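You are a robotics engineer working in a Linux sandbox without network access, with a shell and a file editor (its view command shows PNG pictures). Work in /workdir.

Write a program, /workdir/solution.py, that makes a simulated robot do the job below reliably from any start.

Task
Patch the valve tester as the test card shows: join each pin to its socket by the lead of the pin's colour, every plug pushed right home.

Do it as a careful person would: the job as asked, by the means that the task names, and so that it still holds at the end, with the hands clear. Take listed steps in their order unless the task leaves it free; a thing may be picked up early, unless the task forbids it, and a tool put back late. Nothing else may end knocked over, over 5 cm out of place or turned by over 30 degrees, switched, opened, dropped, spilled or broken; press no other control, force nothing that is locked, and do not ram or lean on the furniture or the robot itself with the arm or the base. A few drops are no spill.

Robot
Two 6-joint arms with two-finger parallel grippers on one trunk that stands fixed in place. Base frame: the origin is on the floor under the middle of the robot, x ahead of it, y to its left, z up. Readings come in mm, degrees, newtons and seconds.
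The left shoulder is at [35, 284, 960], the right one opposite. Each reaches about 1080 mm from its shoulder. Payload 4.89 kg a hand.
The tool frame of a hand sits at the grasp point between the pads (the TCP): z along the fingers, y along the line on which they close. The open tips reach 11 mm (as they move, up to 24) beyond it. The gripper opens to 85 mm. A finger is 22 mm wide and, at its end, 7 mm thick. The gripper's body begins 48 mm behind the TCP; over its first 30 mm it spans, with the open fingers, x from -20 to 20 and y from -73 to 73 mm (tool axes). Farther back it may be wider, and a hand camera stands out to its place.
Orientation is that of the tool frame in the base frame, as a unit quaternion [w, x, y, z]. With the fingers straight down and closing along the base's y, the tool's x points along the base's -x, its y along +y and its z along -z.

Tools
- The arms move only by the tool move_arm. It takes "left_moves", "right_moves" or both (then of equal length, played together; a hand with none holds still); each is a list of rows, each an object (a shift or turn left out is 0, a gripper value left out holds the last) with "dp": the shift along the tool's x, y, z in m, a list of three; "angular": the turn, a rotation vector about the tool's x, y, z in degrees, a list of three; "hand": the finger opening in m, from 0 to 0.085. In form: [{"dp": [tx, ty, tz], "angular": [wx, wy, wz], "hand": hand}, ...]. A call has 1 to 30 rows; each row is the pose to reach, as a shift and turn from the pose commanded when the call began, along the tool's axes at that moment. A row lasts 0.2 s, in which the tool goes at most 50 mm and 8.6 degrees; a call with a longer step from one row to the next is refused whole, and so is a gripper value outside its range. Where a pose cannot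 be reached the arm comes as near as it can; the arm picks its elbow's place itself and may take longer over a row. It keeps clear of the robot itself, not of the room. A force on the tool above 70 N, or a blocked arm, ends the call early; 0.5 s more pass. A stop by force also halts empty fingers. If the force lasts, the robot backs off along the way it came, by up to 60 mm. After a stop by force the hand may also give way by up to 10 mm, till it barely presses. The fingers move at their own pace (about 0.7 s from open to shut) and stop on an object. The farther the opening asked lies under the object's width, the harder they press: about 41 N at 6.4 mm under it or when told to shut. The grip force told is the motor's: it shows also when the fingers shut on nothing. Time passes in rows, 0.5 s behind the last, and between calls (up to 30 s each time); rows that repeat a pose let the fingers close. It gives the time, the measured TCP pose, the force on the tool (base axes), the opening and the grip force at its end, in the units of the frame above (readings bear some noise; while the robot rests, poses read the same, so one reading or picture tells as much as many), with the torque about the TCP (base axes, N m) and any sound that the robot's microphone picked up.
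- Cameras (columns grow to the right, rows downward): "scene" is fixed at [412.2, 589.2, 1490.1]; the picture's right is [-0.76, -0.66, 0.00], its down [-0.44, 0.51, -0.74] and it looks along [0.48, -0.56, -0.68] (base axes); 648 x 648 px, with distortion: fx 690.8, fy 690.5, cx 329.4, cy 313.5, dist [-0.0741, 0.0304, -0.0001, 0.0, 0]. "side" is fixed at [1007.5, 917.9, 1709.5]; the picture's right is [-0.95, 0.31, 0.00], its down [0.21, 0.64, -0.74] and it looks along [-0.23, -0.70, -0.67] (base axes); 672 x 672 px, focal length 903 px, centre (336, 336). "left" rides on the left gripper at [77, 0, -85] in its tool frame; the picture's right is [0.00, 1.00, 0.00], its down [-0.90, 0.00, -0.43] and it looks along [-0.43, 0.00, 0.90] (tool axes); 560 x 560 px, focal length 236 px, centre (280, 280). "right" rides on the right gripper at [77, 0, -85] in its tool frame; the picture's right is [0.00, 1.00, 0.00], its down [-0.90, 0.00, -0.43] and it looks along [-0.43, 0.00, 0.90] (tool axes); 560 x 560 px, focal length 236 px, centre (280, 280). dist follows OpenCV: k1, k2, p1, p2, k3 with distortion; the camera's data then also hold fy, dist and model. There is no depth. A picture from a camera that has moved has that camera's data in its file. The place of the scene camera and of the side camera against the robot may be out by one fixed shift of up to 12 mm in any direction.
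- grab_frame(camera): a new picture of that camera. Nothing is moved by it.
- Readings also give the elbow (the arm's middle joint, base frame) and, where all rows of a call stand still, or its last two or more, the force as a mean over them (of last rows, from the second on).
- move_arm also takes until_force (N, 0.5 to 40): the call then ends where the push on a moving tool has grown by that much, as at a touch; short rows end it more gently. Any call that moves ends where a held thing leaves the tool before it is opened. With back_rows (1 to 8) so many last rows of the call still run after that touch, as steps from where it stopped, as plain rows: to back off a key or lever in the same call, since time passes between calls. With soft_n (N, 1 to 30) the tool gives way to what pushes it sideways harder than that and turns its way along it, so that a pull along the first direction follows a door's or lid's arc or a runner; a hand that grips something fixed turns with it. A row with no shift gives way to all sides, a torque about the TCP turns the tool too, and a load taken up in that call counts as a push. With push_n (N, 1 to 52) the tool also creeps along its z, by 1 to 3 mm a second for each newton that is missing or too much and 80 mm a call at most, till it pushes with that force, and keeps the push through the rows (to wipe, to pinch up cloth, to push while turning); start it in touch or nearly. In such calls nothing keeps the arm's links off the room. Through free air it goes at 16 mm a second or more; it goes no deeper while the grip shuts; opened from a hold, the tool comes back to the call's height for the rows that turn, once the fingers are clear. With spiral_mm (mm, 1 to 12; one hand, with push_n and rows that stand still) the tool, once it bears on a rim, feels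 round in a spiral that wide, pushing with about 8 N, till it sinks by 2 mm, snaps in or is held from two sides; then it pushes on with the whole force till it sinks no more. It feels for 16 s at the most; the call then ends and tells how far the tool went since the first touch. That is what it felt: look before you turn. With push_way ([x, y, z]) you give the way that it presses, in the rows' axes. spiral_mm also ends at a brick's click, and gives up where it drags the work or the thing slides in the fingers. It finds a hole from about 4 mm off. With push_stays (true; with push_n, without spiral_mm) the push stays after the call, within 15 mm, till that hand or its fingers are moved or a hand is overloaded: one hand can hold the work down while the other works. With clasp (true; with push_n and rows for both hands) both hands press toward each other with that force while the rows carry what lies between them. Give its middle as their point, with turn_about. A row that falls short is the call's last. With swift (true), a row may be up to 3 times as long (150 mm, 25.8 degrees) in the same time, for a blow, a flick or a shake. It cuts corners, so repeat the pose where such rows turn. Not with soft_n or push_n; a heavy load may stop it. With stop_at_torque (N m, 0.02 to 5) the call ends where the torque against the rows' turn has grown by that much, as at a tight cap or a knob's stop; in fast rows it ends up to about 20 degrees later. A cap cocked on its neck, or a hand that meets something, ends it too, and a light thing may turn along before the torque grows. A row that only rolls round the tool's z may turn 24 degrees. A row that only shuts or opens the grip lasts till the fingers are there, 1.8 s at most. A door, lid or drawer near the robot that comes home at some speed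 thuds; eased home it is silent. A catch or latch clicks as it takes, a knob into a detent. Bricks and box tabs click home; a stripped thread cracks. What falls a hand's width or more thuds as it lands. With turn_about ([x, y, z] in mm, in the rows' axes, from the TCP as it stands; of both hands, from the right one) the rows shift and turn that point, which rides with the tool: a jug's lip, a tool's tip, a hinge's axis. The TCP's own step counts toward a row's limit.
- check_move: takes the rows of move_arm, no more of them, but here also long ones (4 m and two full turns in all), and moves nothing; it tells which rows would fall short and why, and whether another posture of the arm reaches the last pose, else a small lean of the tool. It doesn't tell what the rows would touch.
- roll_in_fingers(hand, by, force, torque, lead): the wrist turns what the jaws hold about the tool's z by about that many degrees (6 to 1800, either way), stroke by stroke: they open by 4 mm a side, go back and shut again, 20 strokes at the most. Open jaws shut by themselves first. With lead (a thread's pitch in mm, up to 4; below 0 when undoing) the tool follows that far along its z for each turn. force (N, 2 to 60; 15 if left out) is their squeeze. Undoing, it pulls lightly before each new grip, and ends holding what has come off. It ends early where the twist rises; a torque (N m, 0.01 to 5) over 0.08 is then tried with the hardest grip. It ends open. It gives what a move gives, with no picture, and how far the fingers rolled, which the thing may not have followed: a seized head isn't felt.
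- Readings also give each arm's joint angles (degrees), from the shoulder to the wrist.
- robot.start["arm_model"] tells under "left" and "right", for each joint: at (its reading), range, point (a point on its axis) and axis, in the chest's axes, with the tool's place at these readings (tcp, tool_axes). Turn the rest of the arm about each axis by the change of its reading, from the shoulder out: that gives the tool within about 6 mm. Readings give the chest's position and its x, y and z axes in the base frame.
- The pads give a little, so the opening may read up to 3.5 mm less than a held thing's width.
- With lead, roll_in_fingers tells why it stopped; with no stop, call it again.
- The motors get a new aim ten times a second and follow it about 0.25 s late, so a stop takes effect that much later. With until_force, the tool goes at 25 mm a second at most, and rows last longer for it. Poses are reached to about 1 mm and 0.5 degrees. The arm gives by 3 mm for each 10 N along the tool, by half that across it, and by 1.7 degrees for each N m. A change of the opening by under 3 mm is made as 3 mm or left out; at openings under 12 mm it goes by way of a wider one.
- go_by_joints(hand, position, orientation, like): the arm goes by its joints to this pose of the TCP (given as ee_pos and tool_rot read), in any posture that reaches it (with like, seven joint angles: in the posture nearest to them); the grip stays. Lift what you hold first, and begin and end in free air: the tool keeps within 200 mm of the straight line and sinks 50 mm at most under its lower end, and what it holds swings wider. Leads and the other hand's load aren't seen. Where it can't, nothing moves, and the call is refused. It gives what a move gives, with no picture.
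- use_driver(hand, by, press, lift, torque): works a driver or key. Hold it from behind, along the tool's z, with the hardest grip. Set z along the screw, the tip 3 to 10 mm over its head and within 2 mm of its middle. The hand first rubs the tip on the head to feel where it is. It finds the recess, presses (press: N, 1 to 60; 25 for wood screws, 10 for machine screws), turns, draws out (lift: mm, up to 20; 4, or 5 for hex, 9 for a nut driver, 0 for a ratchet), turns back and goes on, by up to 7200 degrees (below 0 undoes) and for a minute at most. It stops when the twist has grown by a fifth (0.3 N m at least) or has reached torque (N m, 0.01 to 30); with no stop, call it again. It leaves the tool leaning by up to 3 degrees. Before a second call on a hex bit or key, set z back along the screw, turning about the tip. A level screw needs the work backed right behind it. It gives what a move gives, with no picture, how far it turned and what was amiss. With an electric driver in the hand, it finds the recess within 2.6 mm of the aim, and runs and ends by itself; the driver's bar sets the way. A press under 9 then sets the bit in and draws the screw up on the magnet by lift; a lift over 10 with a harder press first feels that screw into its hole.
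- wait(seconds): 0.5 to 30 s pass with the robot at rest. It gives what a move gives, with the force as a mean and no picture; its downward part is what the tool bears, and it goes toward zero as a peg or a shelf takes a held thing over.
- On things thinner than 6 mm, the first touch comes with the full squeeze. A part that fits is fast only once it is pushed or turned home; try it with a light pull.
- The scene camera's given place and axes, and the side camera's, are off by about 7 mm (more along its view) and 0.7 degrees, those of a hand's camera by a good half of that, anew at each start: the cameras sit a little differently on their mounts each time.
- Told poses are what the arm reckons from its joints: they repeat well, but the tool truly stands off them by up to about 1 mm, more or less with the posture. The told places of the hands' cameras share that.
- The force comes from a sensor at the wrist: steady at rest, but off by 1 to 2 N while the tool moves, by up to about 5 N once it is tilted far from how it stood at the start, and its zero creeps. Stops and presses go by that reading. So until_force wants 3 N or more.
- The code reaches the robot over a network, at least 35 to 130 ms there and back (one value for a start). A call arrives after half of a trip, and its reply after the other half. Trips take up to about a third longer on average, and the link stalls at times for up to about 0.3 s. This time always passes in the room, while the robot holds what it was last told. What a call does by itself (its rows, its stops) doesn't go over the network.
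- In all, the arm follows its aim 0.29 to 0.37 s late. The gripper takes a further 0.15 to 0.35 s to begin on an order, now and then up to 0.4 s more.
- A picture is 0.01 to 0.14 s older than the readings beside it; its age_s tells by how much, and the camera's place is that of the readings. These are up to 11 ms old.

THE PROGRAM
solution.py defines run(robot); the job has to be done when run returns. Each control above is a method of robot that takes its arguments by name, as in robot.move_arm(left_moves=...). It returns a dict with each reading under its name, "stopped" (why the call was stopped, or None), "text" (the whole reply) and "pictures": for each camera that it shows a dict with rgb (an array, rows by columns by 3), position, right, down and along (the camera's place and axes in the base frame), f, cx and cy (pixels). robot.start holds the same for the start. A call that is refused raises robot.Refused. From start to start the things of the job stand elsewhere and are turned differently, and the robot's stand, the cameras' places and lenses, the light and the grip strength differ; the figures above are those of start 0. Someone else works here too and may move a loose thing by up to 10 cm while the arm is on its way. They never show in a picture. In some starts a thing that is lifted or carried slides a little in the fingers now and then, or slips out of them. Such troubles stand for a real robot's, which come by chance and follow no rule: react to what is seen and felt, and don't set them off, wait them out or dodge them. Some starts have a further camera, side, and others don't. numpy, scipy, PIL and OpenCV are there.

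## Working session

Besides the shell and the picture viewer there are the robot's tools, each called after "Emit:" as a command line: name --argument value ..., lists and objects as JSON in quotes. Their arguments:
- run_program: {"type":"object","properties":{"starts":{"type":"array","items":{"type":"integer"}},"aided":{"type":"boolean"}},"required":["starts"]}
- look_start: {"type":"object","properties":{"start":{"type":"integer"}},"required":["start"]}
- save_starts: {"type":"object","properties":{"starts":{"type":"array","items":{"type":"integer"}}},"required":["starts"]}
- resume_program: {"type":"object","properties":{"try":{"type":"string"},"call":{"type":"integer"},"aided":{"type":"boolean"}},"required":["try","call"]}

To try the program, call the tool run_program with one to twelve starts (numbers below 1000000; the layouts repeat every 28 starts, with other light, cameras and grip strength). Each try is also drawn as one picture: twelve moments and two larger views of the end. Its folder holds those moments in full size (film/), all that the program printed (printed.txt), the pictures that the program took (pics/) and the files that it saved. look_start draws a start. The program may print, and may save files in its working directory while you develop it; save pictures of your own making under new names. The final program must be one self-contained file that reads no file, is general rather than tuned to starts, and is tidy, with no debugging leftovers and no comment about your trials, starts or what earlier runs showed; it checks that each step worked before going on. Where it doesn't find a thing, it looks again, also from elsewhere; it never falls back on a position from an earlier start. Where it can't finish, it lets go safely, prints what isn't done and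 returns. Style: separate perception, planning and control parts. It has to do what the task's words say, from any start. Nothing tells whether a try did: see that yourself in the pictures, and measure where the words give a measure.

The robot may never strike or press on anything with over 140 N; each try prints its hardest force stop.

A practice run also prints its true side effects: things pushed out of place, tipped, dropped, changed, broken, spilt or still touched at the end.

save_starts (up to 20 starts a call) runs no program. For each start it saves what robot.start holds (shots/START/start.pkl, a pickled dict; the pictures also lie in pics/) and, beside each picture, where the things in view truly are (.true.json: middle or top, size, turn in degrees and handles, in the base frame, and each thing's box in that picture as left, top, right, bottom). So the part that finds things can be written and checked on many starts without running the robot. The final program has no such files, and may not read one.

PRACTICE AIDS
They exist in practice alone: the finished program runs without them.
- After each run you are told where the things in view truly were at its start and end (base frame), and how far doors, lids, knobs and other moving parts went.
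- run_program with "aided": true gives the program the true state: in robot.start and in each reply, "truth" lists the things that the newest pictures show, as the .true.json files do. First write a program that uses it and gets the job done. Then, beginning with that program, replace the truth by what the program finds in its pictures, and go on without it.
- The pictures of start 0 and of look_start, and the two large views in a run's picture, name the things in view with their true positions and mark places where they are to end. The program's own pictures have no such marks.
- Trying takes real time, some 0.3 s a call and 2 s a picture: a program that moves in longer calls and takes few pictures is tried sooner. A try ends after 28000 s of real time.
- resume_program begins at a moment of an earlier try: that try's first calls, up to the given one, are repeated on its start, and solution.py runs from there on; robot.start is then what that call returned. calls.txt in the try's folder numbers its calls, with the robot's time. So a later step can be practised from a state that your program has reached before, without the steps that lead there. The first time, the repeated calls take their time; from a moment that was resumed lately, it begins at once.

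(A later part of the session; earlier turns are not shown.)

```bash
cd /workdir && cat src/50_kin.py src/55_plan.py
```

```text
# ======================================================================== planning

class ArmModel:
    """One arm's kinematics, from the robot's description of its joints."""

    def __init__(self, model, chest):
        self.used = [i for i, (low, high) in enumerate(model["range"]) if high > low]
        self.home = np.array(model["at"])[self.used]
        self.limits = np.array(model["range"])[self.used].T + [[4, 4, 14, 6, 0, 5],
                                                               [-4, -4, -4, -6, 0, -5]]
        self.limits[:, 4] = 16, 164
        self.points = chest.p + np.array(model["point"])[self.used] @ chest.R.T
        self.axes = unit(np.array(model["axis"])[self.used]) @ chest.R.T
        tool = np.array(model["tool_axes"]) @ chest.R.T
        self.tool = Pose(chest.p + chest.R @ model["tcp"], frame(tool[2], tool[0]))

    def forward(self, joints):
        """The tool's pose, and a point on each joint with the joint's axis."""
        R, shift = np.eye(3), np.zeros(3)
        points, axes = np.empty((6, 3)), np.empty((6, 3))
        for i, angle in enumerate(joints - self.home):
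            points[i], axes[i] = R @ self.points[i] + shift, R @ self.axes[i]
            R = R @ turn(self.axes[i], angle)
            shift = points[i] - R @ self.points[i]
        return Pose(R @ self.tool.p + shift, R @ self.tool.R), points, axes

    def solve(self, pose, joints=None):
        """Joint angles for a pose, in the posture of the given ones; None if out of reach."""
        if joints is None:
            roll = tilt_and_roll(pose.R)[1] - tilt_and_roll(self.tool.R)[1]
            joints = self.home + np.eye(6)[5] * roll * np.sign(self.axes[5, 2])
        for _ in range(16):
            tool, points, axes = self.forward(joints)
            miss = np.concatenate([pose.p - tool.p,
                                   200 * np.radians(rotation_vector(pose.R @ tool.R.T))])
            if np.linalg.norm(miss) < 0.5:
                fits = np.all((joints > self.limits[0]) & (joints < self.limits[1]))
                return joints if fits else None
            jacobian = np.vstack([np.cross(axes, tool.p - points).T, 200 * axes.T])
            step = np.degrees(np.linalg.solve(jacobian.T @ jacobian + 25 * np.eye(6),
                                              jacobian.T @ miss))
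            joints = joints + step * min(1.0, 25 / (np.abs(step).max() + 1e-9))
        return None

    def balls(self, joints):
        """Balls (x, y, z, radius) that cover the forearm and the wrist."""
        tool, points, _ = self.forward(joints)
        elbow, first, second, flange = points[2:6]
        third = flange - tool.R[:, 2] * 100
        centres = [elbow + (first - elbow) * share for share in (0, 0.25, 0.5, 0.75)]
        centres += [first, (first + second) / 2, second, (second + third) / 2, third]
        return np.column_stack([centres, [70, 52, 48, 48, 62, 46, 60, 46, 58]])


def hand_balls(pose, opening):
    """Balls (x, y, z, radius) that cover a hand and its camera; the first four are the pads."""
    half, tip = opening / 2, finger_tip(opening)
    balls = [(x, side * (half + 3.5), tip - 6, 7) for x in (-6, 6) for side in (-1, 1)]
    for side in (-1, 1):
        balls += [(0, side * (half + 4), tip - 24, 12), (0, side * (half + 7), tip - 46, 17),
                  (0, side * (half / 2 + 30), -52, 24)]
    balls += [(0, 0, -72, 36), (0, 0, -105, 42), (-40, 0, -100, 25), (52, 0, -105, 18),
              (82, 0, -96, 23), (0, 0, -150, 43), (0, 0, -195, 44)]
    balls = np.array(balls, float)
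    return np.column_stack([pose.p + balls[:, :3] @ pose.R.T, balls[:, 3]])


def balls_gap(a, b):
    apart = np.linalg.norm(a[:, None, :3] - b[None, :, :3], axis=2)
    return float(np.min(apart - a[:, 3:] - b[:, 3]))


OPEN_WIDE, OPEN_TO_PICK, OPEN_TO_TAKE, OPEN_AT_PANEL, SHUT = 85.0, 26.0, 45.0, 23.0, 0.0

# The side from which each hand comes to a hanging plug, as a heading.
TAKING_SIDE = {"left": 158.0, "right": 245.0}


# Where a pin is tried round its socket's middle: toward the wrist and aside, in mm.
DABS = np.array([(0, 0), (1.6, 0), (-1.6, 0), (0.8, 1.3), (-0.8, -1.3), (3.1, 0), (-3.1, 0),
                 (0.8, -1.3), (-0.8, 1.3)])


def slanted_grip(slant):
    """A plug slanted in the pads, its barrel 6 mm proud of the fingertips."""
    axis = turn(EY, slant) @ UP
    return Plug(UP * 12.0 + axis * PINCH, axis)


BEST_GRIP = slanted_grip(39.0)


def is_fit_to_plug(grip):
    """Whether a plug is held firmly, and so that the fingers let it go right home."""
    corner = np.array([FINGER_HALF_WIDTH, 0, FINGER_TIP])
    proud = (grip.at(PIN_END) - corner) @ grip.axis
    return 1.5 < proud < 13 and 24 < grip.slant < 56 and grip.distance(UP * 12.0) < 8


def placing(grip, tip, axis, side):
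    """The pose that puts a held plug at tip, along axis, with the wrist leaning toward side."""
    axes = frame(axis, side) @ frame(grip.axis, EX).T
    return Pose(tip - axes @ grip.tip, axes)


def plugging(tester, grip, mark, azimuth, height):
    """The pose with the pin's tip this high over a socket; azimuth turns the lean leftward."""
    return placing(grip, tester.socket(*mark) + tester.normal * height, -tester.normal,
                   turn(tester.normal, -azimuth) @ -tester.uphill)


def backed(pose, distance):
    return shifted(pose, -pose.R[:, 2] * distance)


def looking(target, distance, lean, side, roll):
    """A pose from which the hand's camera sees target clear of the fingers."""
    axes = leaning(lean, heading(side), roll)
    return Pose(target - axes @ (unit([-0.3, 0, 0.95]) * distance + [77, 0, -85]), axes)


def resting(hand):
    return Pose(np.array([600.0, SIDE[hand] * 320, 1020.0]), leaning(20, -EX))


def hanging_place(held):
    """Where the other plug's middle hangs when this plug is held in the air."""
    rise = -held.axis[2]
    return (held.at(PLUG_END) - across(held.axis, UP) * (45 + 50 * rise)
            - UP * (235 - 30 * rise - 30 * rise ** 2))


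def patching_order(targets, covered):
    """An order of the leads that fills the upper row outward, and takes top leads first.

    targets gives each colour's column; covered holds pairs (lower lead, upper lead).
    """
    colours = sorted(targets, key=targets.get)
    orders = []
    for ways in product((False, True), repeat=len(colours) - 1):
        low = high = ways.count(False)
        order = [colours[low]]
        for way in ways:
            low, high = low - (not way), high + way
            order.append(colours[high if way else low])
        orders.append(order)

    def cost(order):
        early = sum(order.index(lower) < order.index(upper) for lower, upper in covered)
        crossed = sum(min(PIN_ROW.index(a), targets[a]) < targets[b] < max(PIN_ROW.index(a), targets[a])
                      for i, a in enumerate(order) for b in order[i + 1:])
        return 10 * early + crossed + 0.1 * abs(targets[order[0]] - 4)

    return min(orders, key=cost)


class Planner:
    """Chooses poses and ways that the arms can reach and that keep clear of the room."""

    def __init__(self, start):
        chest = Pose(np.array(start["chest position"], float), np.array(start["chest axes"]).T)
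        self.models = {hand: ArmModel(start["arm_model"][hand], chest) for hand in HANDS}
        self.tester, self.card, self.front, self.wall = None, None, 0.0, -560.0
        self.patched = []

    # --- clearance

    def body(self, hand, pose, opening):
        """The balls that cover a hand and its arm; None if the pose is out of reach."""
        joints = self.models[hand].solve(pose)
        if joints is None:
            return None
        return np.vstack([hand_balls(pose, opening), self.models[hand].balls(joints)])

    def distance(self, points):
        """How far points lie from the bench, the wall, the tester and the card."""
        gaps = [points[:, 1] - self.wall]
        if self.tester:
            local = self.tester.local(points)
            gaps += [points[:, 2] - self.tester.bench, self.tester.distance(points),
                     box_distance(local, (100, -150, 0), (160, 150, 55)),
                     box_distance(local, (110, -20, 0), (150, 20, 90))]
        if self.card:
            gaps.append(self.card.distance(points))
        return np.min(gaps, axis=0)

    def margin(self, poses, openings, hanging=None):
        """The least gap between the arms, or a hanging lead, and all else; pads aside."""
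        bodies = [self.body(hand, pose, openings[hand]) for hand, pose in poses.items()]
        if any(body is None for body in bodies):
            return -999.0
        gaps = [balls_gap(*bodies) - 10] if len(bodies) == 2 else []
        gaps += [np.min(self.distance(body[4:, :3]) - body[4:, 3]) for body in bodies]
        if hanging:
            hand, grip = hanging
            lowest = hanging_place(grip.in_base(poses[hand])) - UP * BARREL_MIDDLE
            gaps += [self.distance(lowest[None])[0] - 15, self.wiring_distance(lowest[None])[0]]
        return float(min(gaps))

    def wiring_distance(self, points):
        """How far points lie from the space that the patched leads take up."""
        if not self.patched:
            return np.full(len(points), 999.0)
        panel = (points - self.tester.origin) @ np.column_stack(
            [self.tester.row, self.tester.uphill, self.tester.normal])
        return box_distance(panel, (-165, -35, 0), (165, ROW_GAP + 25, 145))

    def way_margin(self, now, stages, openings, hanging=None):
        least = 999.0
        for stage in stages:
            goals = {**now, **stage}
            steps = max(max(np.divide(gap(now[hand], goals[hand]), (30, 10))) for hand in now)
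            shares = np.linspace(0, 1, int(steps) + 2)[1:]
            ways = {hand: blend(now[hand], goals[hand], shares) for hand in now}
            for i in range(len(shares)):
                poses = {hand: way[i] for hand, way in ways.items()}
                least = min(least, self.margin(poses, openings, hanging))
                for hand in stage:
                    balls = hand_balls(poses[hand], openings[hand])
                    least = min(least, np.min(self.wiring_distance(balls[:, :3]) - balls[:, 3]) + 25)
            now = goals
        return least

    def route(self, now, goals, openings, hanging=None):
        """Stages that bring the hands from now to their goals, round what is in the way."""
        ends = [self.way_margin(poses, [poses], openings, hanging)
                for poses in (now, {**now, **goals})]
        wanted = min(20.0, min(ends) - 2)
        ways = [[goals]]
        for back, rise in ((0, 70), (70, 30), (60, 150), (160, 60), (150, 220), (260, 160)):
            shift = UP * rise - EX * back
            first, second = ({hand: shifted(poses[hand], shift) for hand in goals}
                             for poses in (now, goals))
            ways += [[second, goals], [first, goals], [first, second, goals]]
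        margins = []
        for way in ways:
            margins.append(self.way_margin(now, way, openings, hanging))
            if margins[-1] >= wanted > -500:
                return way
        if max(margins) < 0:
            raise Setback("there is no free way for the arms")
        return ways[int(np.argmax(margins))]

    # --- picking a plug off the bench

    def search_poses(self, hand):
        """Poses from which a hand sees its side of the bench, part by part."""
        poses = [Pose(self.tester.origin + (ahead, aside * SIDE[hand], rise), leaning(lean, -EX))
                 for ahead, aside, rise, lean in ((-40, 290, 110, 10), (70, 270, 110, 20), (-130, 40, 200, 0),
                                                  (0, 450, 110, 15), (170, 400, 110, 35), (-110, 230, 70, 0))]
        return [pose for pose in poses if self.margin({hand: pose}, {hand: OPEN_WIDE}) > 10]

    def picks(self, plug):
        """Ways to grip a lying plug's barrel: (awkwardness, pose)."""
        yaw = np.degrees(np.arctan2(plug.axis[1], plug.axis[0]))
        pads = np.array([(x, y * (OPEN_TO_PICK / 2 + FINGER_THICKNESS), FINGER_TIP)
                         for x in (-FINGER_HALF_WIDTH, FINGER_HALF_WIDTH) for y in (-1, 1)])
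        for skew, lean, tilt in product((0, -12, 12, -23, 23, -33, 33), (20, 5, 32, 44, 56, -20, -35),
                                        (0, -7, 7)):
            way = heading(yaw + skew)
            axes = turn(way, tilt) @ leaning(lean, -way, yaw + skew - 180)
            slope = np.tan(np.radians(abs(lean)))
            chord = (min(5 / slope, 2 * FINGER_HALF_WIDTH) - 5 * slope) / 2 * np.sign(lean)
            corner = np.array([-FINGER_HALF_WIDTH * np.sign(lean), 0, FINGER_TIP])
            place = plug.middle - way * chord - axes @ corner
            place[2] = plug.middle[2] - BARREL_RADIUS + 0.2 - np.min(pads @ axes[2])
            cost = (skew / 16) ** 2 + ((lean - 20) / 30) ** 2 + (tilt / 5) ** 2
            yield cost, Pose(place, axes)

    def pick(self, hands, plugs, clutter):
        """The best (hand, plug, pose, approach) for these plugs; clutter rates a pose."""
        ways = [(cost + clutter(pose), hand, plug, pose)
                for plug in plugs for cost, pose in self.picks(plug) for hand in hands]
        best, best_cost = None, 99.0
        for cost, hand, plug, pose in sorted(ways, key=lambda way: way[0]):
            if cost > best_cost:
                break
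            pads = hand_balls(pose, OPEN_TO_PICK)[:4]
            if np.min(self.tester.distance(pads[:, :3])) < 9:
                continue
            lifted = shifted(pose, UP * 12)
            for approach in (shifted(pose, UP * 60), backed(shifted(pose, UP * 25), 60)):
                margin = min(self.margin({hand: p}, {hand: OPEN_TO_PICK}) for p in (lifted, approach))
                total = cost + max(0.0, 30 - margin) / 8
                if margin > 8 and total < best_cost:
                    best, best_cost = (hand, plug, pose, approach), total
        if best is None:
            raise Setback("no plug of the lead can be reached")
        return best

    # --- passing a hanging plug from hand to hand

    def station(self):
        """Where a lead is passed on: its hanging plug's middle, over the bench beside the tester."""
        corner = self.tester.socket(0, 0) - self.tester.row * 31
        return np.array([max(self.front + 105, corner[0] - 60), corner[1] + 150, self.tester.bench + 92])

    def upright_taking(self, hand, middle, veer=0.0):
        """The pose that takes a plug which hangs straight down."""
        return placing(BEST_GRIP, middle - UP * BARREL_MIDDLE, -UP, heading(TAKING_SIDE[hand] + veer))

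    def taking(self, hand, plug, grip, holder, veer):
        """The pose that takes a hanging plug in this grip, clear of the holder's pose."""
        upright = self.upright_taking(hand, plug.middle, veer)
        openings = {hand: OPEN_TO_TAKE, OTHER[hand]: 12.0}

        def cost(pose):
            margin = min(self.margin({hand: backed(pose, back), OTHER[hand]: holder}, openings)
                         for back in (0, 50))
            return max(0.0, 15 - margin) + gap(pose, upright)[1] / 10

        pose = min((placing(grip, plug.tip, plug.axis, heading(TAKING_SIDE[hand] + veer + more))
                    for more in (0, -20, 20, -40, 40, -70, 70)), key=cost)
        if cost(pose) > 25:
            raise Setback("the hanging plug cannot be reached")
        return pose

    def watching(self, hand, middle, veer=0.0):
        """Two poses from which a hand sees a plug that hangs near middle."""
        pose = self.upright_taking(hand, middle, veer)
        outward = pose.R[:, 1] * np.sign(pose.R[:, 1] @ (EY * SIDE[hand] + EX))
        return [shifted(backed(pose, 85), outward * aside + pose.R[:, 0] * 15) for aside in (35, -35)]

    def holding(self, hand, grip):
        """The pose in which a hand lets its lead hang at the station.

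        The cable should leave toward the other hand: it then bends away from that hand's body.
        """
        station, other = self.station(), OTHER[hand]
        takes = self.watching(other, station) + [self.upright_taking(other, station)]
        openings = {hand: 12.0, other: OPEN_TO_TAKE}
        ways = []
        for lean, side, roll in product((12, 25, 38, 50), (-20, 20, 45, 75), (45, 75, 105, 135, 160)):
            axes = leaning(lean, heading(180 - side * SIDE[hand]), -roll * SIDE[hand])
            held = grip.in_base(Pose(np.zeros(3), axes))
            facing = unit(across(-held.axis, UP)) @ heading(TAKING_SIDE[other])
            cost = 8 * max(0.0, -held.axis[2] - 0.7) + lean / 50 + roll / 150 + 2 * (1 - facing)
            ways.append((cost, Pose(station - hanging_place(held), axes)))
        best, best_cost = None, 99.0
        for cost, pose in sorted(ways, key=lambda way: way[0]):
            if cost > best_cost:
                break
            margin = min(self.margin({hand: shifted(pose, UP * 15), other: take}, openings)
                         for take in takes)
            cost += max(0.0, 35 - margin) / 8
            if margin > -5 and cost < best_cost:
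                best, best_cost = pose, cost
        if best is None:
            raise Setback("the hands cannot meet")
        return best

    # --- plugging in

    def wiring(self):
        """Points on the plugs that stand in the panel, and on the arches of their leads."""
        plugs, arches, normal = [np.zeros((0, 3))], [np.zeros((0, 3))], self.tester.normal
        angles = np.linspace(0, np.pi, 20)[:, None]
        for marks in self.patched:
            a, b = (self.tester.socket(*mark) for mark in marks)
            plugs += [foot + normal * np.array([[10], [24]]) for foot in (a, b)]
            height = 0.47 * np.sqrt(CABLE_LENGTH ** 2 - 1.2 * np.sum((a - b) ** 2))
            arches.append(a + (b - a) * (1 - np.cos(angles)) / 2
                          + normal * (40 + height * np.sin(angles)))
        return np.vstack(plugs), np.vstack(arches)

    def plugging_way(self, hand, grip, mark):
        """The side from which a hand best comes to a socket: (awkwardness, azimuth)."""
        plugs, arches = self.wiring()
        ways = [(99.0, 0.0)]
        for outward in (-15, 0, 15, 35, 55, 75, 90):
            azimuth = outward * SIDE[hand]
            poses = [plugging(self.tester, grip, mark, azimuth, height) for height in (-PIN_END, 40, 150)]
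            margin = min(self.margin({hand: pose}, {hand: OPEN_AT_PANEL}) for pose in poses)
            balls = hand_balls(poses[0], OPEN_AT_PANEL)

            def depths(points):
                return np.max(balls[:, 3] - np.linalg.norm(points[:, None] - balls[:, :3], axis=2), 1)

            cost = (np.sum(np.maximum(depths(plugs) + 9, 0)) + np.sum(np.maximum(depths(arches) + 10, 0)) / 40
                    + max(0.0, 12 - margin) / 2 + abs(outward - (60 if mark[0] else 10)) / 60)
            if margin > -3:
                ways.append((float(cost), azimuth))
        return min(ways)
```

```bash
cd /workdir && cat src/70_control.py
```

```text
# ========================================================================= control

class Arms:
    """Moves both arms to poses in the base frame, and takes the hands' pictures."""

    ROWS_A_CALL, ROW_MM, ROW_DEGREES = 30, 45.0, 8.0

    def __init__(self, robot):
        self.robot, self.reading = robot, robot.start
        self.mounts = {hand: np.zeros(6) for hand in HANDS}
        self.palettes = {hand: None for hand in HANDS}

    def pose(self, hand):
        w, x, y, z = self.reading[hand + "_tool_rot"]
        return Pose(np.array(self.reading[hand + "_ee_pos"], float),
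                    Rotation.from_quat([x, y, z, w]).as_matrix())

    def poses(self):
        return {hand: self.pose(hand) for hand in HANDS}

    def opening(self, hand):
        return float(self.reading[hand + "_opening"])

    def holds(self, hand):
        """Whether fingers that were shut on a plug's barrel still have it."""
        return self.opening(hand) > 8

    def force(self, hand):
        return np.array(self.reading[hand + "_ft_force"], float)

    def heard(self, sound):
        return any(line.startswith("heard") and sound in line
                   for line in self.reading["text"].splitlines())

    def look(self, hand):
        picture = self.robot.grab_frame(camera=hand)["pictures"][hand]
        return View(hand, picture, self.pose(hand), self.opening(hand),
                    self.mounts[hand], self.palettes[hand])

    def wait(self, seconds):
        self.reading = self.robot.wait(seconds=seconds)

    def send(self, paths, openings=None, **options):
        """One call, with a pose for each row. True if nothing stopped it."""
        rows = {}
        for hand, path in paths.items():
            start = self.pose(hand)
            grip = {"hand": openings[hand] / 1000} if hand in (openings or {}) else {}
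            rows[hand + "_moves"] = [
                {"dp": np.round(start.R.T @ (pose.p - start.p) / 1000, 6).tolist(),
                 "angular": np.round(rotation_vector(start.R.T @ pose.R), 3).tolist(), **grip}
                for pose in path]
        self.reading = self.robot.move_arm(**rows, **options)
        return not self.reading["stopped"]

    def legs(self, stages, pace):
        """The way through the stages, cut into legs of poses that ease in and out."""
        now = {hand: self.pose(hand) for hand in HANDS if any(hand in stage for stage in stages)}
        for stage in stages:
            goals = {**now, **stage}
            probes = [blend(now[hand], goals[hand], np.linspace(0, 1, 9)) for hand in now]
            distance, angle = 8 * np.max([gap(a, b) for way in probes for a, b in zip(way, way[1:])], 0)
            rows = max(distance / pace, angle / self.ROW_DEGREES, 0.1)
            parts = int(np.ceil(max(rows / 26, angle / 140)))
            ramp = min(3, int(rows / parts / 2 + 0.75))
            steps = np.arange(1, int(np.ceil(rows / parts)) + ramp + 1)
            speeds = np.minimum(np.minimum(steps, steps[::-1]), ramp + 1)
            for part in range(parts):
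                shares = (part + np.cumsum(speeds) / speeds.sum()) / parts
                yield {hand: blend(now[hand], goals[hand], shares) for hand in now}
            now = goals

    def move(self, *stages, pace=ROW_MM, openings=None, **options):
        """Go through stages, each a pose for one or both hands. True if the hands got there."""
        legs = list(self.legs(stages, pace))
        while legs:
            paths = legs.pop(0)
            while legs and all(len(path) + len(legs[0][hand]) <= self.ROWS_A_CALL
                               and max(gap(path[0], pose)[1] for pose in legs[0][hand]) < 150
                               for hand, path in paths.items()):
                paths = {hand: paths[hand] + leg for hand, leg in legs.pop(0).items()}
            if not self.send(paths, openings, **options):
                return False
            misses = [gap(self.pose(hand), path[-1]) for hand, path in paths.items()]
            if np.any(np.max(misses, axis=0) > (10, 3)):
                return False
        return True

    def grip(self, hand, opening):
        """Drive the fingers to an opening and tell the one that they reach."""
        self.send({hand: [self.pose(hand)]}, {hand: opening})
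        return self.opening(hand)

    def feel(self, hand, shift, force):
        """Go slowly by a shift, until the push on the hand has grown by this force."""
        pose, rows = self.pose(hand), min(self.ROWS_A_CALL, int(np.linalg.norm(shift) / 1.6) + 1)
        self.send({hand: [shifted(pose, shift * (row + 1) / rows) for row in range(rows)]},
                  until_force=force)

    def press(self, hand, way, force):
        """Push along a way in the tool's axes until the hand sinks no more."""
        self.send({hand: [self.pose(hand)] * 3}, push_n=force, push_way=way.tolist(), spiral_mm=1)
```

```bash
cd /workdir && cat src/80_job.py
```

```text
# ========================================================================= the job

class Job:
    """Surveys the bench, then patches lead after lead."""

    SETBACKS_A_LEAD = 8

    def __init__(self, robot):
        self.arms, self.plan = Arms(robot), Planner(robot.start)
        self.targets = {colour: SOCKET_ROW.index(CARD[colour]) for colour in PIN_ROW}
        self.leads, self.levels, self.covered, self.overviews = {}, {}, set(), []
        self.grips, self.rough, self.misses = {}, set(), 0
        self.seated = {colour: [] for colour in PIN_ROW}

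    # --- moving

    def travel(self, goals, openings=None, hanging=None, pace=Arms.ROW_MM):
        """Bring hands to their goals through free air."""
        widths = {hand: max(self.arms.opening(hand), (openings or {}).get(hand, 0)) for hand in HANDS}
        stages = self.plan.route(self.arms.poses(), goals, widths, hanging)
        self.go(*stages, openings=openings, pace=pace)

    def go(self, *stages, **options):
        if not self.arms.move(*stages, **options):
            raise Setback("a move ended early (%s)" % (self.arms.reading["stopped"] or "it fell short"))
        if not all(self.arms.holds(hand) for hand in self.grips):
            raise Setback("a plug left the fingers")

    def settle(self, hand, pose):
        """Take out what a move has left between a hand and its pose."""
        for _ in range(2):
            distance, angle = gap(self.arms.pose(hand), pose)
            if distance > 0.8 or angle > 0.6:
                self.go({hand: pose}, pace=15)

    def view_from(self, hand, pose, **options):
        self.travel({hand: pose}, **options)
        return self.arms.look(hand)

    def views_from(self, hand, poses):
        """Views from those of the poses that the hand can take."""
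        return [self.view_from(hand, pose) for pose in poses
                if self.plan.margin({hand: pose}, {hand: OPEN_WIDE}) > 10]

    def rest(self, hand):
        if gap(self.arms.pose(hand), resting(hand))[0] > 10:
            self.travel({hand: resting(hand)})

    # --- surveying

    def survey(self):
        """Find the tester, the card, the bench's ends and the leads, and put the cameras right."""
        self.rest("right")
        for y in (-40, 160, -160):
            first = self.view_from("left", Pose(np.array([740.0, y, 980.0]), FINGERS_DOWN))
            tester, score = search_tester(first, (771, 781, 791))
            if score > 0.5:
                break
        else:
            raise Setback("the tester is not in sight")
        self.plan.tester, self.plan.wall = tester, tester.origin[1] - 550
        panel, cards, benches = [first], [], []
        for hand in HANDS:
            side, middle = SIDE[hand], tester.origin + tester.uphill * 25
            panel += self.views_from(hand, [looking(middle, *place) for place in (
                (200, 5, 180, 0), (200, 22, 180, 0), (190, 35, 180 - 40 * side, -45 * side),
                (190, 30, 180 + 30 * side, 40 * side), (170, 50, 180, 0))])
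            cards.append(self.view_from(hand, Pose(tester.origin + (-10, 70 * side, 200),
                                                   leaning(70, -EX))))
            benches += self.look_over_bench(hand)
            self.rest(hand)
        tester, self.arms.mounts, counts, miss = calibrate(panel, tester, self.arms.mounts)
        note("calibrated", tester.origin, tester.yaw, self.arms.mounts, counts, miss)
        self.plan.tester = tester
        for hand in HANDS:
            self.arms.palettes[hand] = Palette([view for view in panel if view.hand == hand], tester)
        for view in cards + benches:
            view.set_mount(self.arms.mounts[view.hand])
            view.palette = self.arms.palettes[view.hand]
        self.plan.card, fit = find_card(cards, tester)
        self.plan.front, self.plan.wall = bench_ends(benches, tester)
        note("room", self.plan.card.origin, fit, self.plan.front, self.plan.wall)
        finds = lying_leads(benches, tester)
        self.leads = {colour: [find.plug for find in pair] for colour, pair in finds.items()}
        self.levels = {colour: np.mean([find.level for find in pair]) for colour, pair in finds.items()}
        for view in benches:
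            self.covered |= covered_leads(view, self.leads, tester.bench)
        self.overviews = benches
        note("leads", {c: [(round(f.fit, 2), f.plug.middle, round(f.level, 2)) for f in p]
                       for c, p in finds.items()}, self.covered)
        dump("survey", (tester.origin, tester.yaw, self.arms.mounts,
                        {h: p.__dict__ for h, p in self.arms.palettes.items()}))

    def look_over_bench(self, hand):
        origin = self.plan.tester.origin
        return self.views_from(hand, [Pose(origin + (ahead, 270 * SIDE[hand], 110), leaning(lean, -EX))
                                      for ahead, lean in ((-60, 5), (70, 20))])

    # --- lifting a lead

    def plugs_in_view(self, view, colour, middle, reach):
        twin = TWINS.get(colour)
        finds = lying_plugs(view, colour, self.plan.tester, middle, reach)
        if twin in self.levels and colour in self.levels and not self.seated[twin]:
            finds = [find for find in finds if abs(find.level - self.levels[colour])
                     < abs(find.level - self.levels[twin])]
        return [find.plug for find in finds[:2]]

    def search(self, colour):
        """Look over the bench for a lead that is not where it was."""
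        for hand in HANDS:
            self.rest(OTHER[hand])
            for pose in self.plan.search_poses(hand):
                view = self.view_from(hand, pose)
                plugs = self.plugs_in_view(view, colour, view.tool.p, 300)
                if plugs:
                    self.leads[colour] = plugs
                    self.overviews.append(view)
                    return
        raise Setback("the lead is not in sight")

    def pick_up(self, colour):
        """Grip one plug of a lying lead."""
        if colour not in self.leads:
            self.search(colour)
        bench, plugs = self.plan.tester.bench, self.leads.pop(colour)
        hand = "left" if self.plan.tester.local(plugs[0].middle)[1] < 0 else "right"
        view = min(self.overviews, key=lambda view: np.linalg.norm(view.position - plugs[0].middle))
        self.rest(OTHER[hand])
        for attempt in range(4):
            here = self.arms.pose(hand)

            def clutter(pose):
                moved = gap(here, pose)[1] / 40 + gap(here, pose)[0] / 100 if attempt else 0
                return 25 * clutter_under(view, pose, bench) + moved

            _, plug, pose, approach = self.plan.pick([hand], plugs, clutter)
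            note("pick", colour, plug, tilt_and_roll(pose.R), clutter_under(view, pose, bench))
            distance, angle = gap(here, approach)
            if attempt == 3 or attempt and distance < 50 and angle < 15:
                break
            view = self.view_from(hand, approach, openings={hand: OPEN_TO_PICK})
            plugs = self.plugs_in_view(view, colour, plug.middle, 150)
            if not plugs:
                raise Setback("the lead is not where it was")
        above = shifted(pose, UP * 16)
        self.go({hand: above}, pace=25)
        self.settle(hand, above)
        self.arms.move({hand: pose}, pace=4, until_force=4)
        width = self.arms.grip(hand, SHUT)
        if not 9.5 < width < 18:
            peek(self, hand)
            self.arms.grip(hand, OPEN_TO_PICK)
            self.go({hand: above}, {hand: approach}, pace=15)
            raise Setback("the fingers missed the plug")
        self.note_grip(hand, plug)
        self.rough.add(hand)
        self.go({hand: above}, {hand: approach}, pace=15)
        peek(self, hand)
        self.lift(hand)

    def note_grip(self, hand, plug):
        """Remember how a plug sits in the fingers, which have centred it."""
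        held = plug.in_tool(self.arms.pose(hand))
        self.grips[hand] = Plug(held.tip * (1, 0, 1), unit(held.axis * (1, 0, 1)))
        self.rough.discard(hand)
        note("grip", hand, self.grips[hand])

    def lift(self, hand):
        """Raise a gripped lead until it hangs clear of the bench."""
        pose = self.arms.pose(hand)
        lowest = hanging_place(self.grips[hand].in_base(pose))[2] - BARREL_MIDDLE
        rise = self.plan.tester.bench + 45 - lowest
        now, widths = self.arms.poses(), {h: self.arms.opening(h) for h in HANDS}
        ways = [[{hand: shifted(pose, -EX * back * 0.7 + UP * rise * 0.2)},
                 {hand: Pose(pose.p - EX * back + UP * rise, turn(EY, -back / 6) @ pose.R)}]
                for back in (0, 40, 80, 120, 160)]
        self.go(*max(ways, key=lambda way: min(self.plan.way_margin(now, way, widths), 8)), pace=25)

    # --- passing plugs from hand to hand

    def present(self, hand):
        """Let the lead in this hand hang at the station."""
        grip = self.grips[hand]
        if np.linalg.norm(hanging_place(grip.in_base(self.arms.pose(hand))) - self.plan.station()) > 10:
            self.rest(OTHER[hand])
            self.travel({hand: self.plan.holding(hand, grip)}, hanging=(hand, grip), pace=30)

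    def watch_hanging(self, hand, colour, veer):
        """Find the plug that hangs from the other hand, once it has stopped swinging."""
        holder = self.arms.pose(OTHER[hand])
        middle = hanging_place(self.grips[OTHER[hand]].in_base(holder))
        views = []
        for more in (0, 25, -25):
            near, far = self.plan.watching(hand, middle, veer + more)
            if min(self.plan.margin({hand: pose, OTHER[hand]: holder}, dict.fromkeys(HANDS, OPEN_TO_TAKE))
                   for pose in (near, far)) < 5:
                continue
            self.travel({hand: near}, openings={hand: OPEN_TO_TAKE})
            self.arms.wait(4)
            views = [self.arms.look(hand), self.view_from(hand, far)]
            plug, fit = hanging_plug(views, colour, middle, (70, 70, 55))
            note("hanging", plug, fit, "expected", middle, "held", self.grips[OTHER[hand]].in_base(holder))
            if fit > 0.4:
                middle = plug.middle
            if fit > LEAST_FIT:
                return plug, views
        raise Setback("no plug hangs from the hand")

    def take_hanging(self, hand, colour):
        """Take the plug that hangs from the other hand; after a miss, from another side."""
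        self.present(OTHER[hand])
        holder = self.arms.pose(OTHER[hand])
        veer, slant = ((0, 0), (20, 6), (-20, 6))[self.misses % 3]
        grip = slanted_grip(BEST_GRIP.slant + slant)
        self.misses += 1
        plug, views = self.watch_hanging(hand, colour, veer)
        self.go({hand: backed(self.plan.taking(hand, plug, grip, holder, veer), 50)}, pace=25)
        plug, fit = fit_plug(views + [self.arms.look(hand)], colour, plug, (2, 2, 2), (4, 4))
        note("refit", plug, fit)
        if fit < LEAST_FIT:
            raise Setback("the hanging plug does not keep still")
        pose = self.plan.taking(hand, plug, grip, holder, veer)
        self.go({hand: pose}, pace=15)
        self.settle(hand, pose)
        width = self.arms.grip(hand, SHUT)
        self.note_grip(hand, plug)
        grip, fit = held_plug(self.arms.look(hand), self.grips[hand])
        note("TAKEN", width, grip.in_base(self.arms.pose(hand)), grip.slant, grip.tip - self.grips[hand].tip, fit)
        if not (10.5 < width < 13.5 and is_fit_to_plug(grip)):
            self.release(hand, OPEN_TO_TAKE, 60)
            raise Setback("the hanging plug was not caught well")
        self.grips[hand], self.misses = grip, 0

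    def swing(self, goals):
        """Stages that bring two hands with one lead between them round each other to their goals."""
        now = self.arms.poses()
        ways = {hand: blend(now[hand], goals[hand], (0.25, 0.5, 0.75)) for hand in HANDS}
        stages = []
        for left, right in zip(ways["left"], ways["right"]):
            span = (self.grips["left"].in_base(left).at(PLUG_END)
                    - self.grips["right"].in_base(right).at(PLUG_END))
            wanted = np.sqrt(max(165 ** 2 - span[0] ** 2 - span[2] ** 2, 0))
            spread = EY * max(0.0, min(wanted, 140) - span[1]) / 2
            stages.append({"left": shifted(left, spread), "right": shifted(right, -spread)})
        return stages + [goals]

    def let_hang(self, hand):
        """Lower this hand's plug under the other hand and let it go."""
        holder = OTHER[hand]
        held = self.plan.holding(holder, self.grips[holder])
        station = self.plan.station()
        axes = self.plan.upright_taking(hand, station).R
        toward = unit(across(-axes[:, 2], UP))
        pose = Pose(station + toward * 10 + UP * 15 - axes @ self.grips[hand].middle, axes)
        stages = self.swing({holder: held, hand: pose})
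        note("swing margin", self.plan.way_margin(self.arms.poses(), stages, {h: 12 for h in HANDS}))
        self.go(*stages, pace=30)
        self.release(hand, OPEN_TO_TAKE, 60)

    def release(self, hand, opening, distance):
        """Open the fingers and draw them back."""
        self.grips.pop(hand, None)
        self.arms.grip(hand, opening)
        self.go({hand: backed(self.arms.pose(hand), distance)}, pace=20)

    # --- plugging in

    def sink(self, hand, tester, depth, force):
        """Lower the held pin until it is this deep in the panel or meets this force; tell its depth."""
        def now():
            return -float(tester.height(self.grips[hand].in_base(self.arms.pose(hand)).tip))

        self.arms.feel(hand, -tester.normal * (depth - now()), force)
        if not self.arms.holds(hand):
            raise Setback("the plug left the fingers")
        return now()

    def feel_panel(self, hand, mark, azimuth):
        """Stand the held pin on the panel beside its socket, to see just where both of them are."""
        view = self.arms.look(hand)
        tester, count = follow_tester(view, self.plan.tester, mark, 4.0)
        self.grips[hand], fit = held_plug(view, self.grips[hand])
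        note("hover", tester.origin - self.plan.tester.origin, count, self.grips[hand].tip, self.grips[hand].slant, fit)
        pose = plugging(tester, self.grips[hand], mark, azimuth, 12)
        self.go({hand: shifted(pose, pose.R[:, 1] * 5.5)}, pace=12)
        depth = self.sink(hand, tester, 14, 6)
        if depth < -7:
            depth = self.sink(hand, tester, 14, 12)
        view = self.arms.look(hand)
        tester, count = follow_tester(view, tester, mark, 3.0)
        self.grips[hand], fit = held_plug(view, self.grips[hand], tester)
        note("touch", depth, tester.origin - self.plan.tester.origin, count, self.grips[hand].tip, self.grips[hand].slant, fit)
        view.name and dump(view.name[:4] + "_touch", (tester.origin, tester.yaw, tuple(self.grips[hand]), mark))
        if abs(depth) > 9 or not is_fit_to_plug(self.grips[hand]):
            self.rough.add(hand)
            raise Setback("the plug has shifted in the fingers")
        return tester

    def find_hole(self, hand, tester, mark, azimuth):
        """Dab with the held pin on its socket's middle and round it, until it goes in."""
        grip = self.grips[hand]
        aim = plugging(tester, grip, mark, azimuth, 2.5)
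        ways = np.array([unit(across(aim.R[:, 0], tester.normal)), aim.R[:, 1]])
        for offset in DABS:
            pose = self.arms.pose(hand)
            lifted = shifted(pose, tester.normal * (2.5 - tester.height(grip.in_base(pose).tip)))
            self.go({hand: lifted}, {hand: shifted(aim, offset @ ways)}, pace=6)
            depths = [0.0, self.sink(hand, tester, 9, 7)]
            while depths[-2] + 0.5 < depths[-1] < 4:
                depths.append(self.sink(hand, tester, 9, 9))
            note("DAB", offset, depths[1:], ways @ (grip.in_base(self.arms.pose(hand)).tip - tester.socket(*mark)))
            if depths[-1] >= 4:
                return
        raise Setback("the pin does not find its hole")

    def push_home(self, hand, tester):
        """Push a plug whose pin is in its hole, harder and harder, until it snaps home."""
        for force in (24, 40):
            depth = self.sink(hand, tester, PIN_END + 25, force)
            note("PUSH", force, depth, self.arms.heard("snap"))
            if self.arms.heard("snap"):
                return
        self.arms.press(hand, self.grips[hand].axis, 52)
        note("PUSH", 52, -tester.height(self.grips[hand].in_base(self.arms.pose(hand)).tip), self.arms.heard("snap"))
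        if not self.arms.heard("snap"):
            raise Setback("the plug does not go home")

    def plug_in(self, hand, colour, mark, azimuth):
        """Push the held plug home from a little above its socket, and let it go."""
        above = self.arms.pose(hand)
        try:
            tester = self.feel_panel(hand, mark, azimuth)
            self.find_hole(hand, tester, mark, azimuth)
            peek(self, hand)
            self.push_home(hand, tester)
        except Setback:
            peek(self, hand)
            pose, normal = self.arms.pose(hand), self.plan.tester.normal
            self.arms.move({hand: shifted(pose, normal * ((above.p - pose.p) @ normal))}, pace=5)
            raise
        peek(self, hand)
        self.seated[colour].append(mark)
        self.release(hand, OPEN_AT_PANEL, 150)

    def pair(self, first, mark, azimuth, height):
        """Poses with one hand's plug this high over a socket, and the other's plug waiting near."""
        tester, second = self.plan.tester, OTHER[first]
        grips = {hand: self.grips.get(hand, BEST_GRIP) for hand in HANDS}
        waiting = plugging(tester, grips[second], mark, SIDE[second] * 25, 62 + 0.75 * height)
        return {first: plugging(tester, grips[first], mark, azimuth, height),
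                second: shifted(waiting, -tester.row * SIDE[second] * 95 - tester.uphill * 90)}

    def plug_first(self, colour):
        """Bring both plugs to the panel and plug one into the upper row."""
        plan = self.plan
        upper, lower = (1, self.targets[colour]), (0, PIN_ROW.index(colour))
        ways = {hand: (plan.plugging_way(hand, self.grips[hand], upper),
                       plan.plugging_way(OTHER[hand], self.grips[OTHER[hand]], lower)) for hand in HANDS}
        first = min(HANDS, key=lambda hand: ways[hand][0][0] + ways[hand][1][0])
        _, azimuth = ways[first][0]
        note("ways", ways, first)
        high = self.pair(first, upper, azimuth, 165)
        if gap(self.arms.pose(first), self.pair(first, upper, azimuth, 20)[first])[0] > 40:
            shift = across(plan.station() - np.mean([pose.p for pose in high.values()], axis=0), UP)
            stages = self.swing({hand: shifted(pose, shift * 0.7) for hand, pose in high.items()}) + [high]
            note("pair margin", plan.way_margin(self.arms.poses(), stages, {h: 12 for h in HANDS}))
            self.go(*stages, pace=30)
        self.go(self.pair(first, upper, azimuth, 20), pace=20)
        self.plug_in(first, colour, upper, azimuth)

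    def plug_second(self, colour):
        """Plug the held end into the pin of the lead's colour."""
        (hand, grip), = self.grips.items()
        tester, mark = self.plan.tester, (0, PIN_ROW.index(colour))
        self.rest(OTHER[hand])
        _, azimuth = self.plan.plugging_way(hand, grip, mark)
        self.go({hand: shifted(plugging(tester, grip, mark, azimuth, 60), -tester.uphill * 35)},
                {hand: plugging(tester, grip, mark, azimuth, 45)},
                {hand: plugging(tester, grip, mark, azimuth, 20)}, pace=20)
        self.plug_in(hand, colour, mark, azimuth)

    def pull_out(self, colour):
        """Take a lead whose free end was lost out of the panel again."""
        raise NotImplementedError("pull_out")

    # --- the whole

    def step(self, colour):
        """Do the next thing for a lead, by what the hands hold and what is plugged in."""
        rough = [hand for hand in self.grips if hand in self.rough]
        if self.seated[colour]:
            self.plug_second(colour) if self.grips and not rough else self.pull_out(colour)
        elif not self.grips:
            self.pick_up(colour)
        elif len(self.grips) == 1:
            self.take_hanging(OTHER[next(iter(self.grips))], colour)
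        elif rough:
            self.let_hang(rough[0])
        else:
            self.plug_first(colour)

    def patch(self, colour):
        """Patch one lead, going on from wherever a setback leaves it."""
        setbacks = 0
        while len(self.seated[colour]) < 2:
            try:
                self.step(colour)
            except Setback as setback:
                note("SETBACK", colour, setback)
                print("%s lead: %s" % (colour, setback))
                self.arms.wait(1)
                peek(self, "left", "right", "scene")
                setbacks += 1
                if setbacks > self.SETBACKS_A_LEAD:
                    raise
                self.grips = {hand: grip for hand, grip in self.grips.items() if self.arms.holds(hand)}
        self.plan.patched.append(tuple(self.seated[colour]))
```

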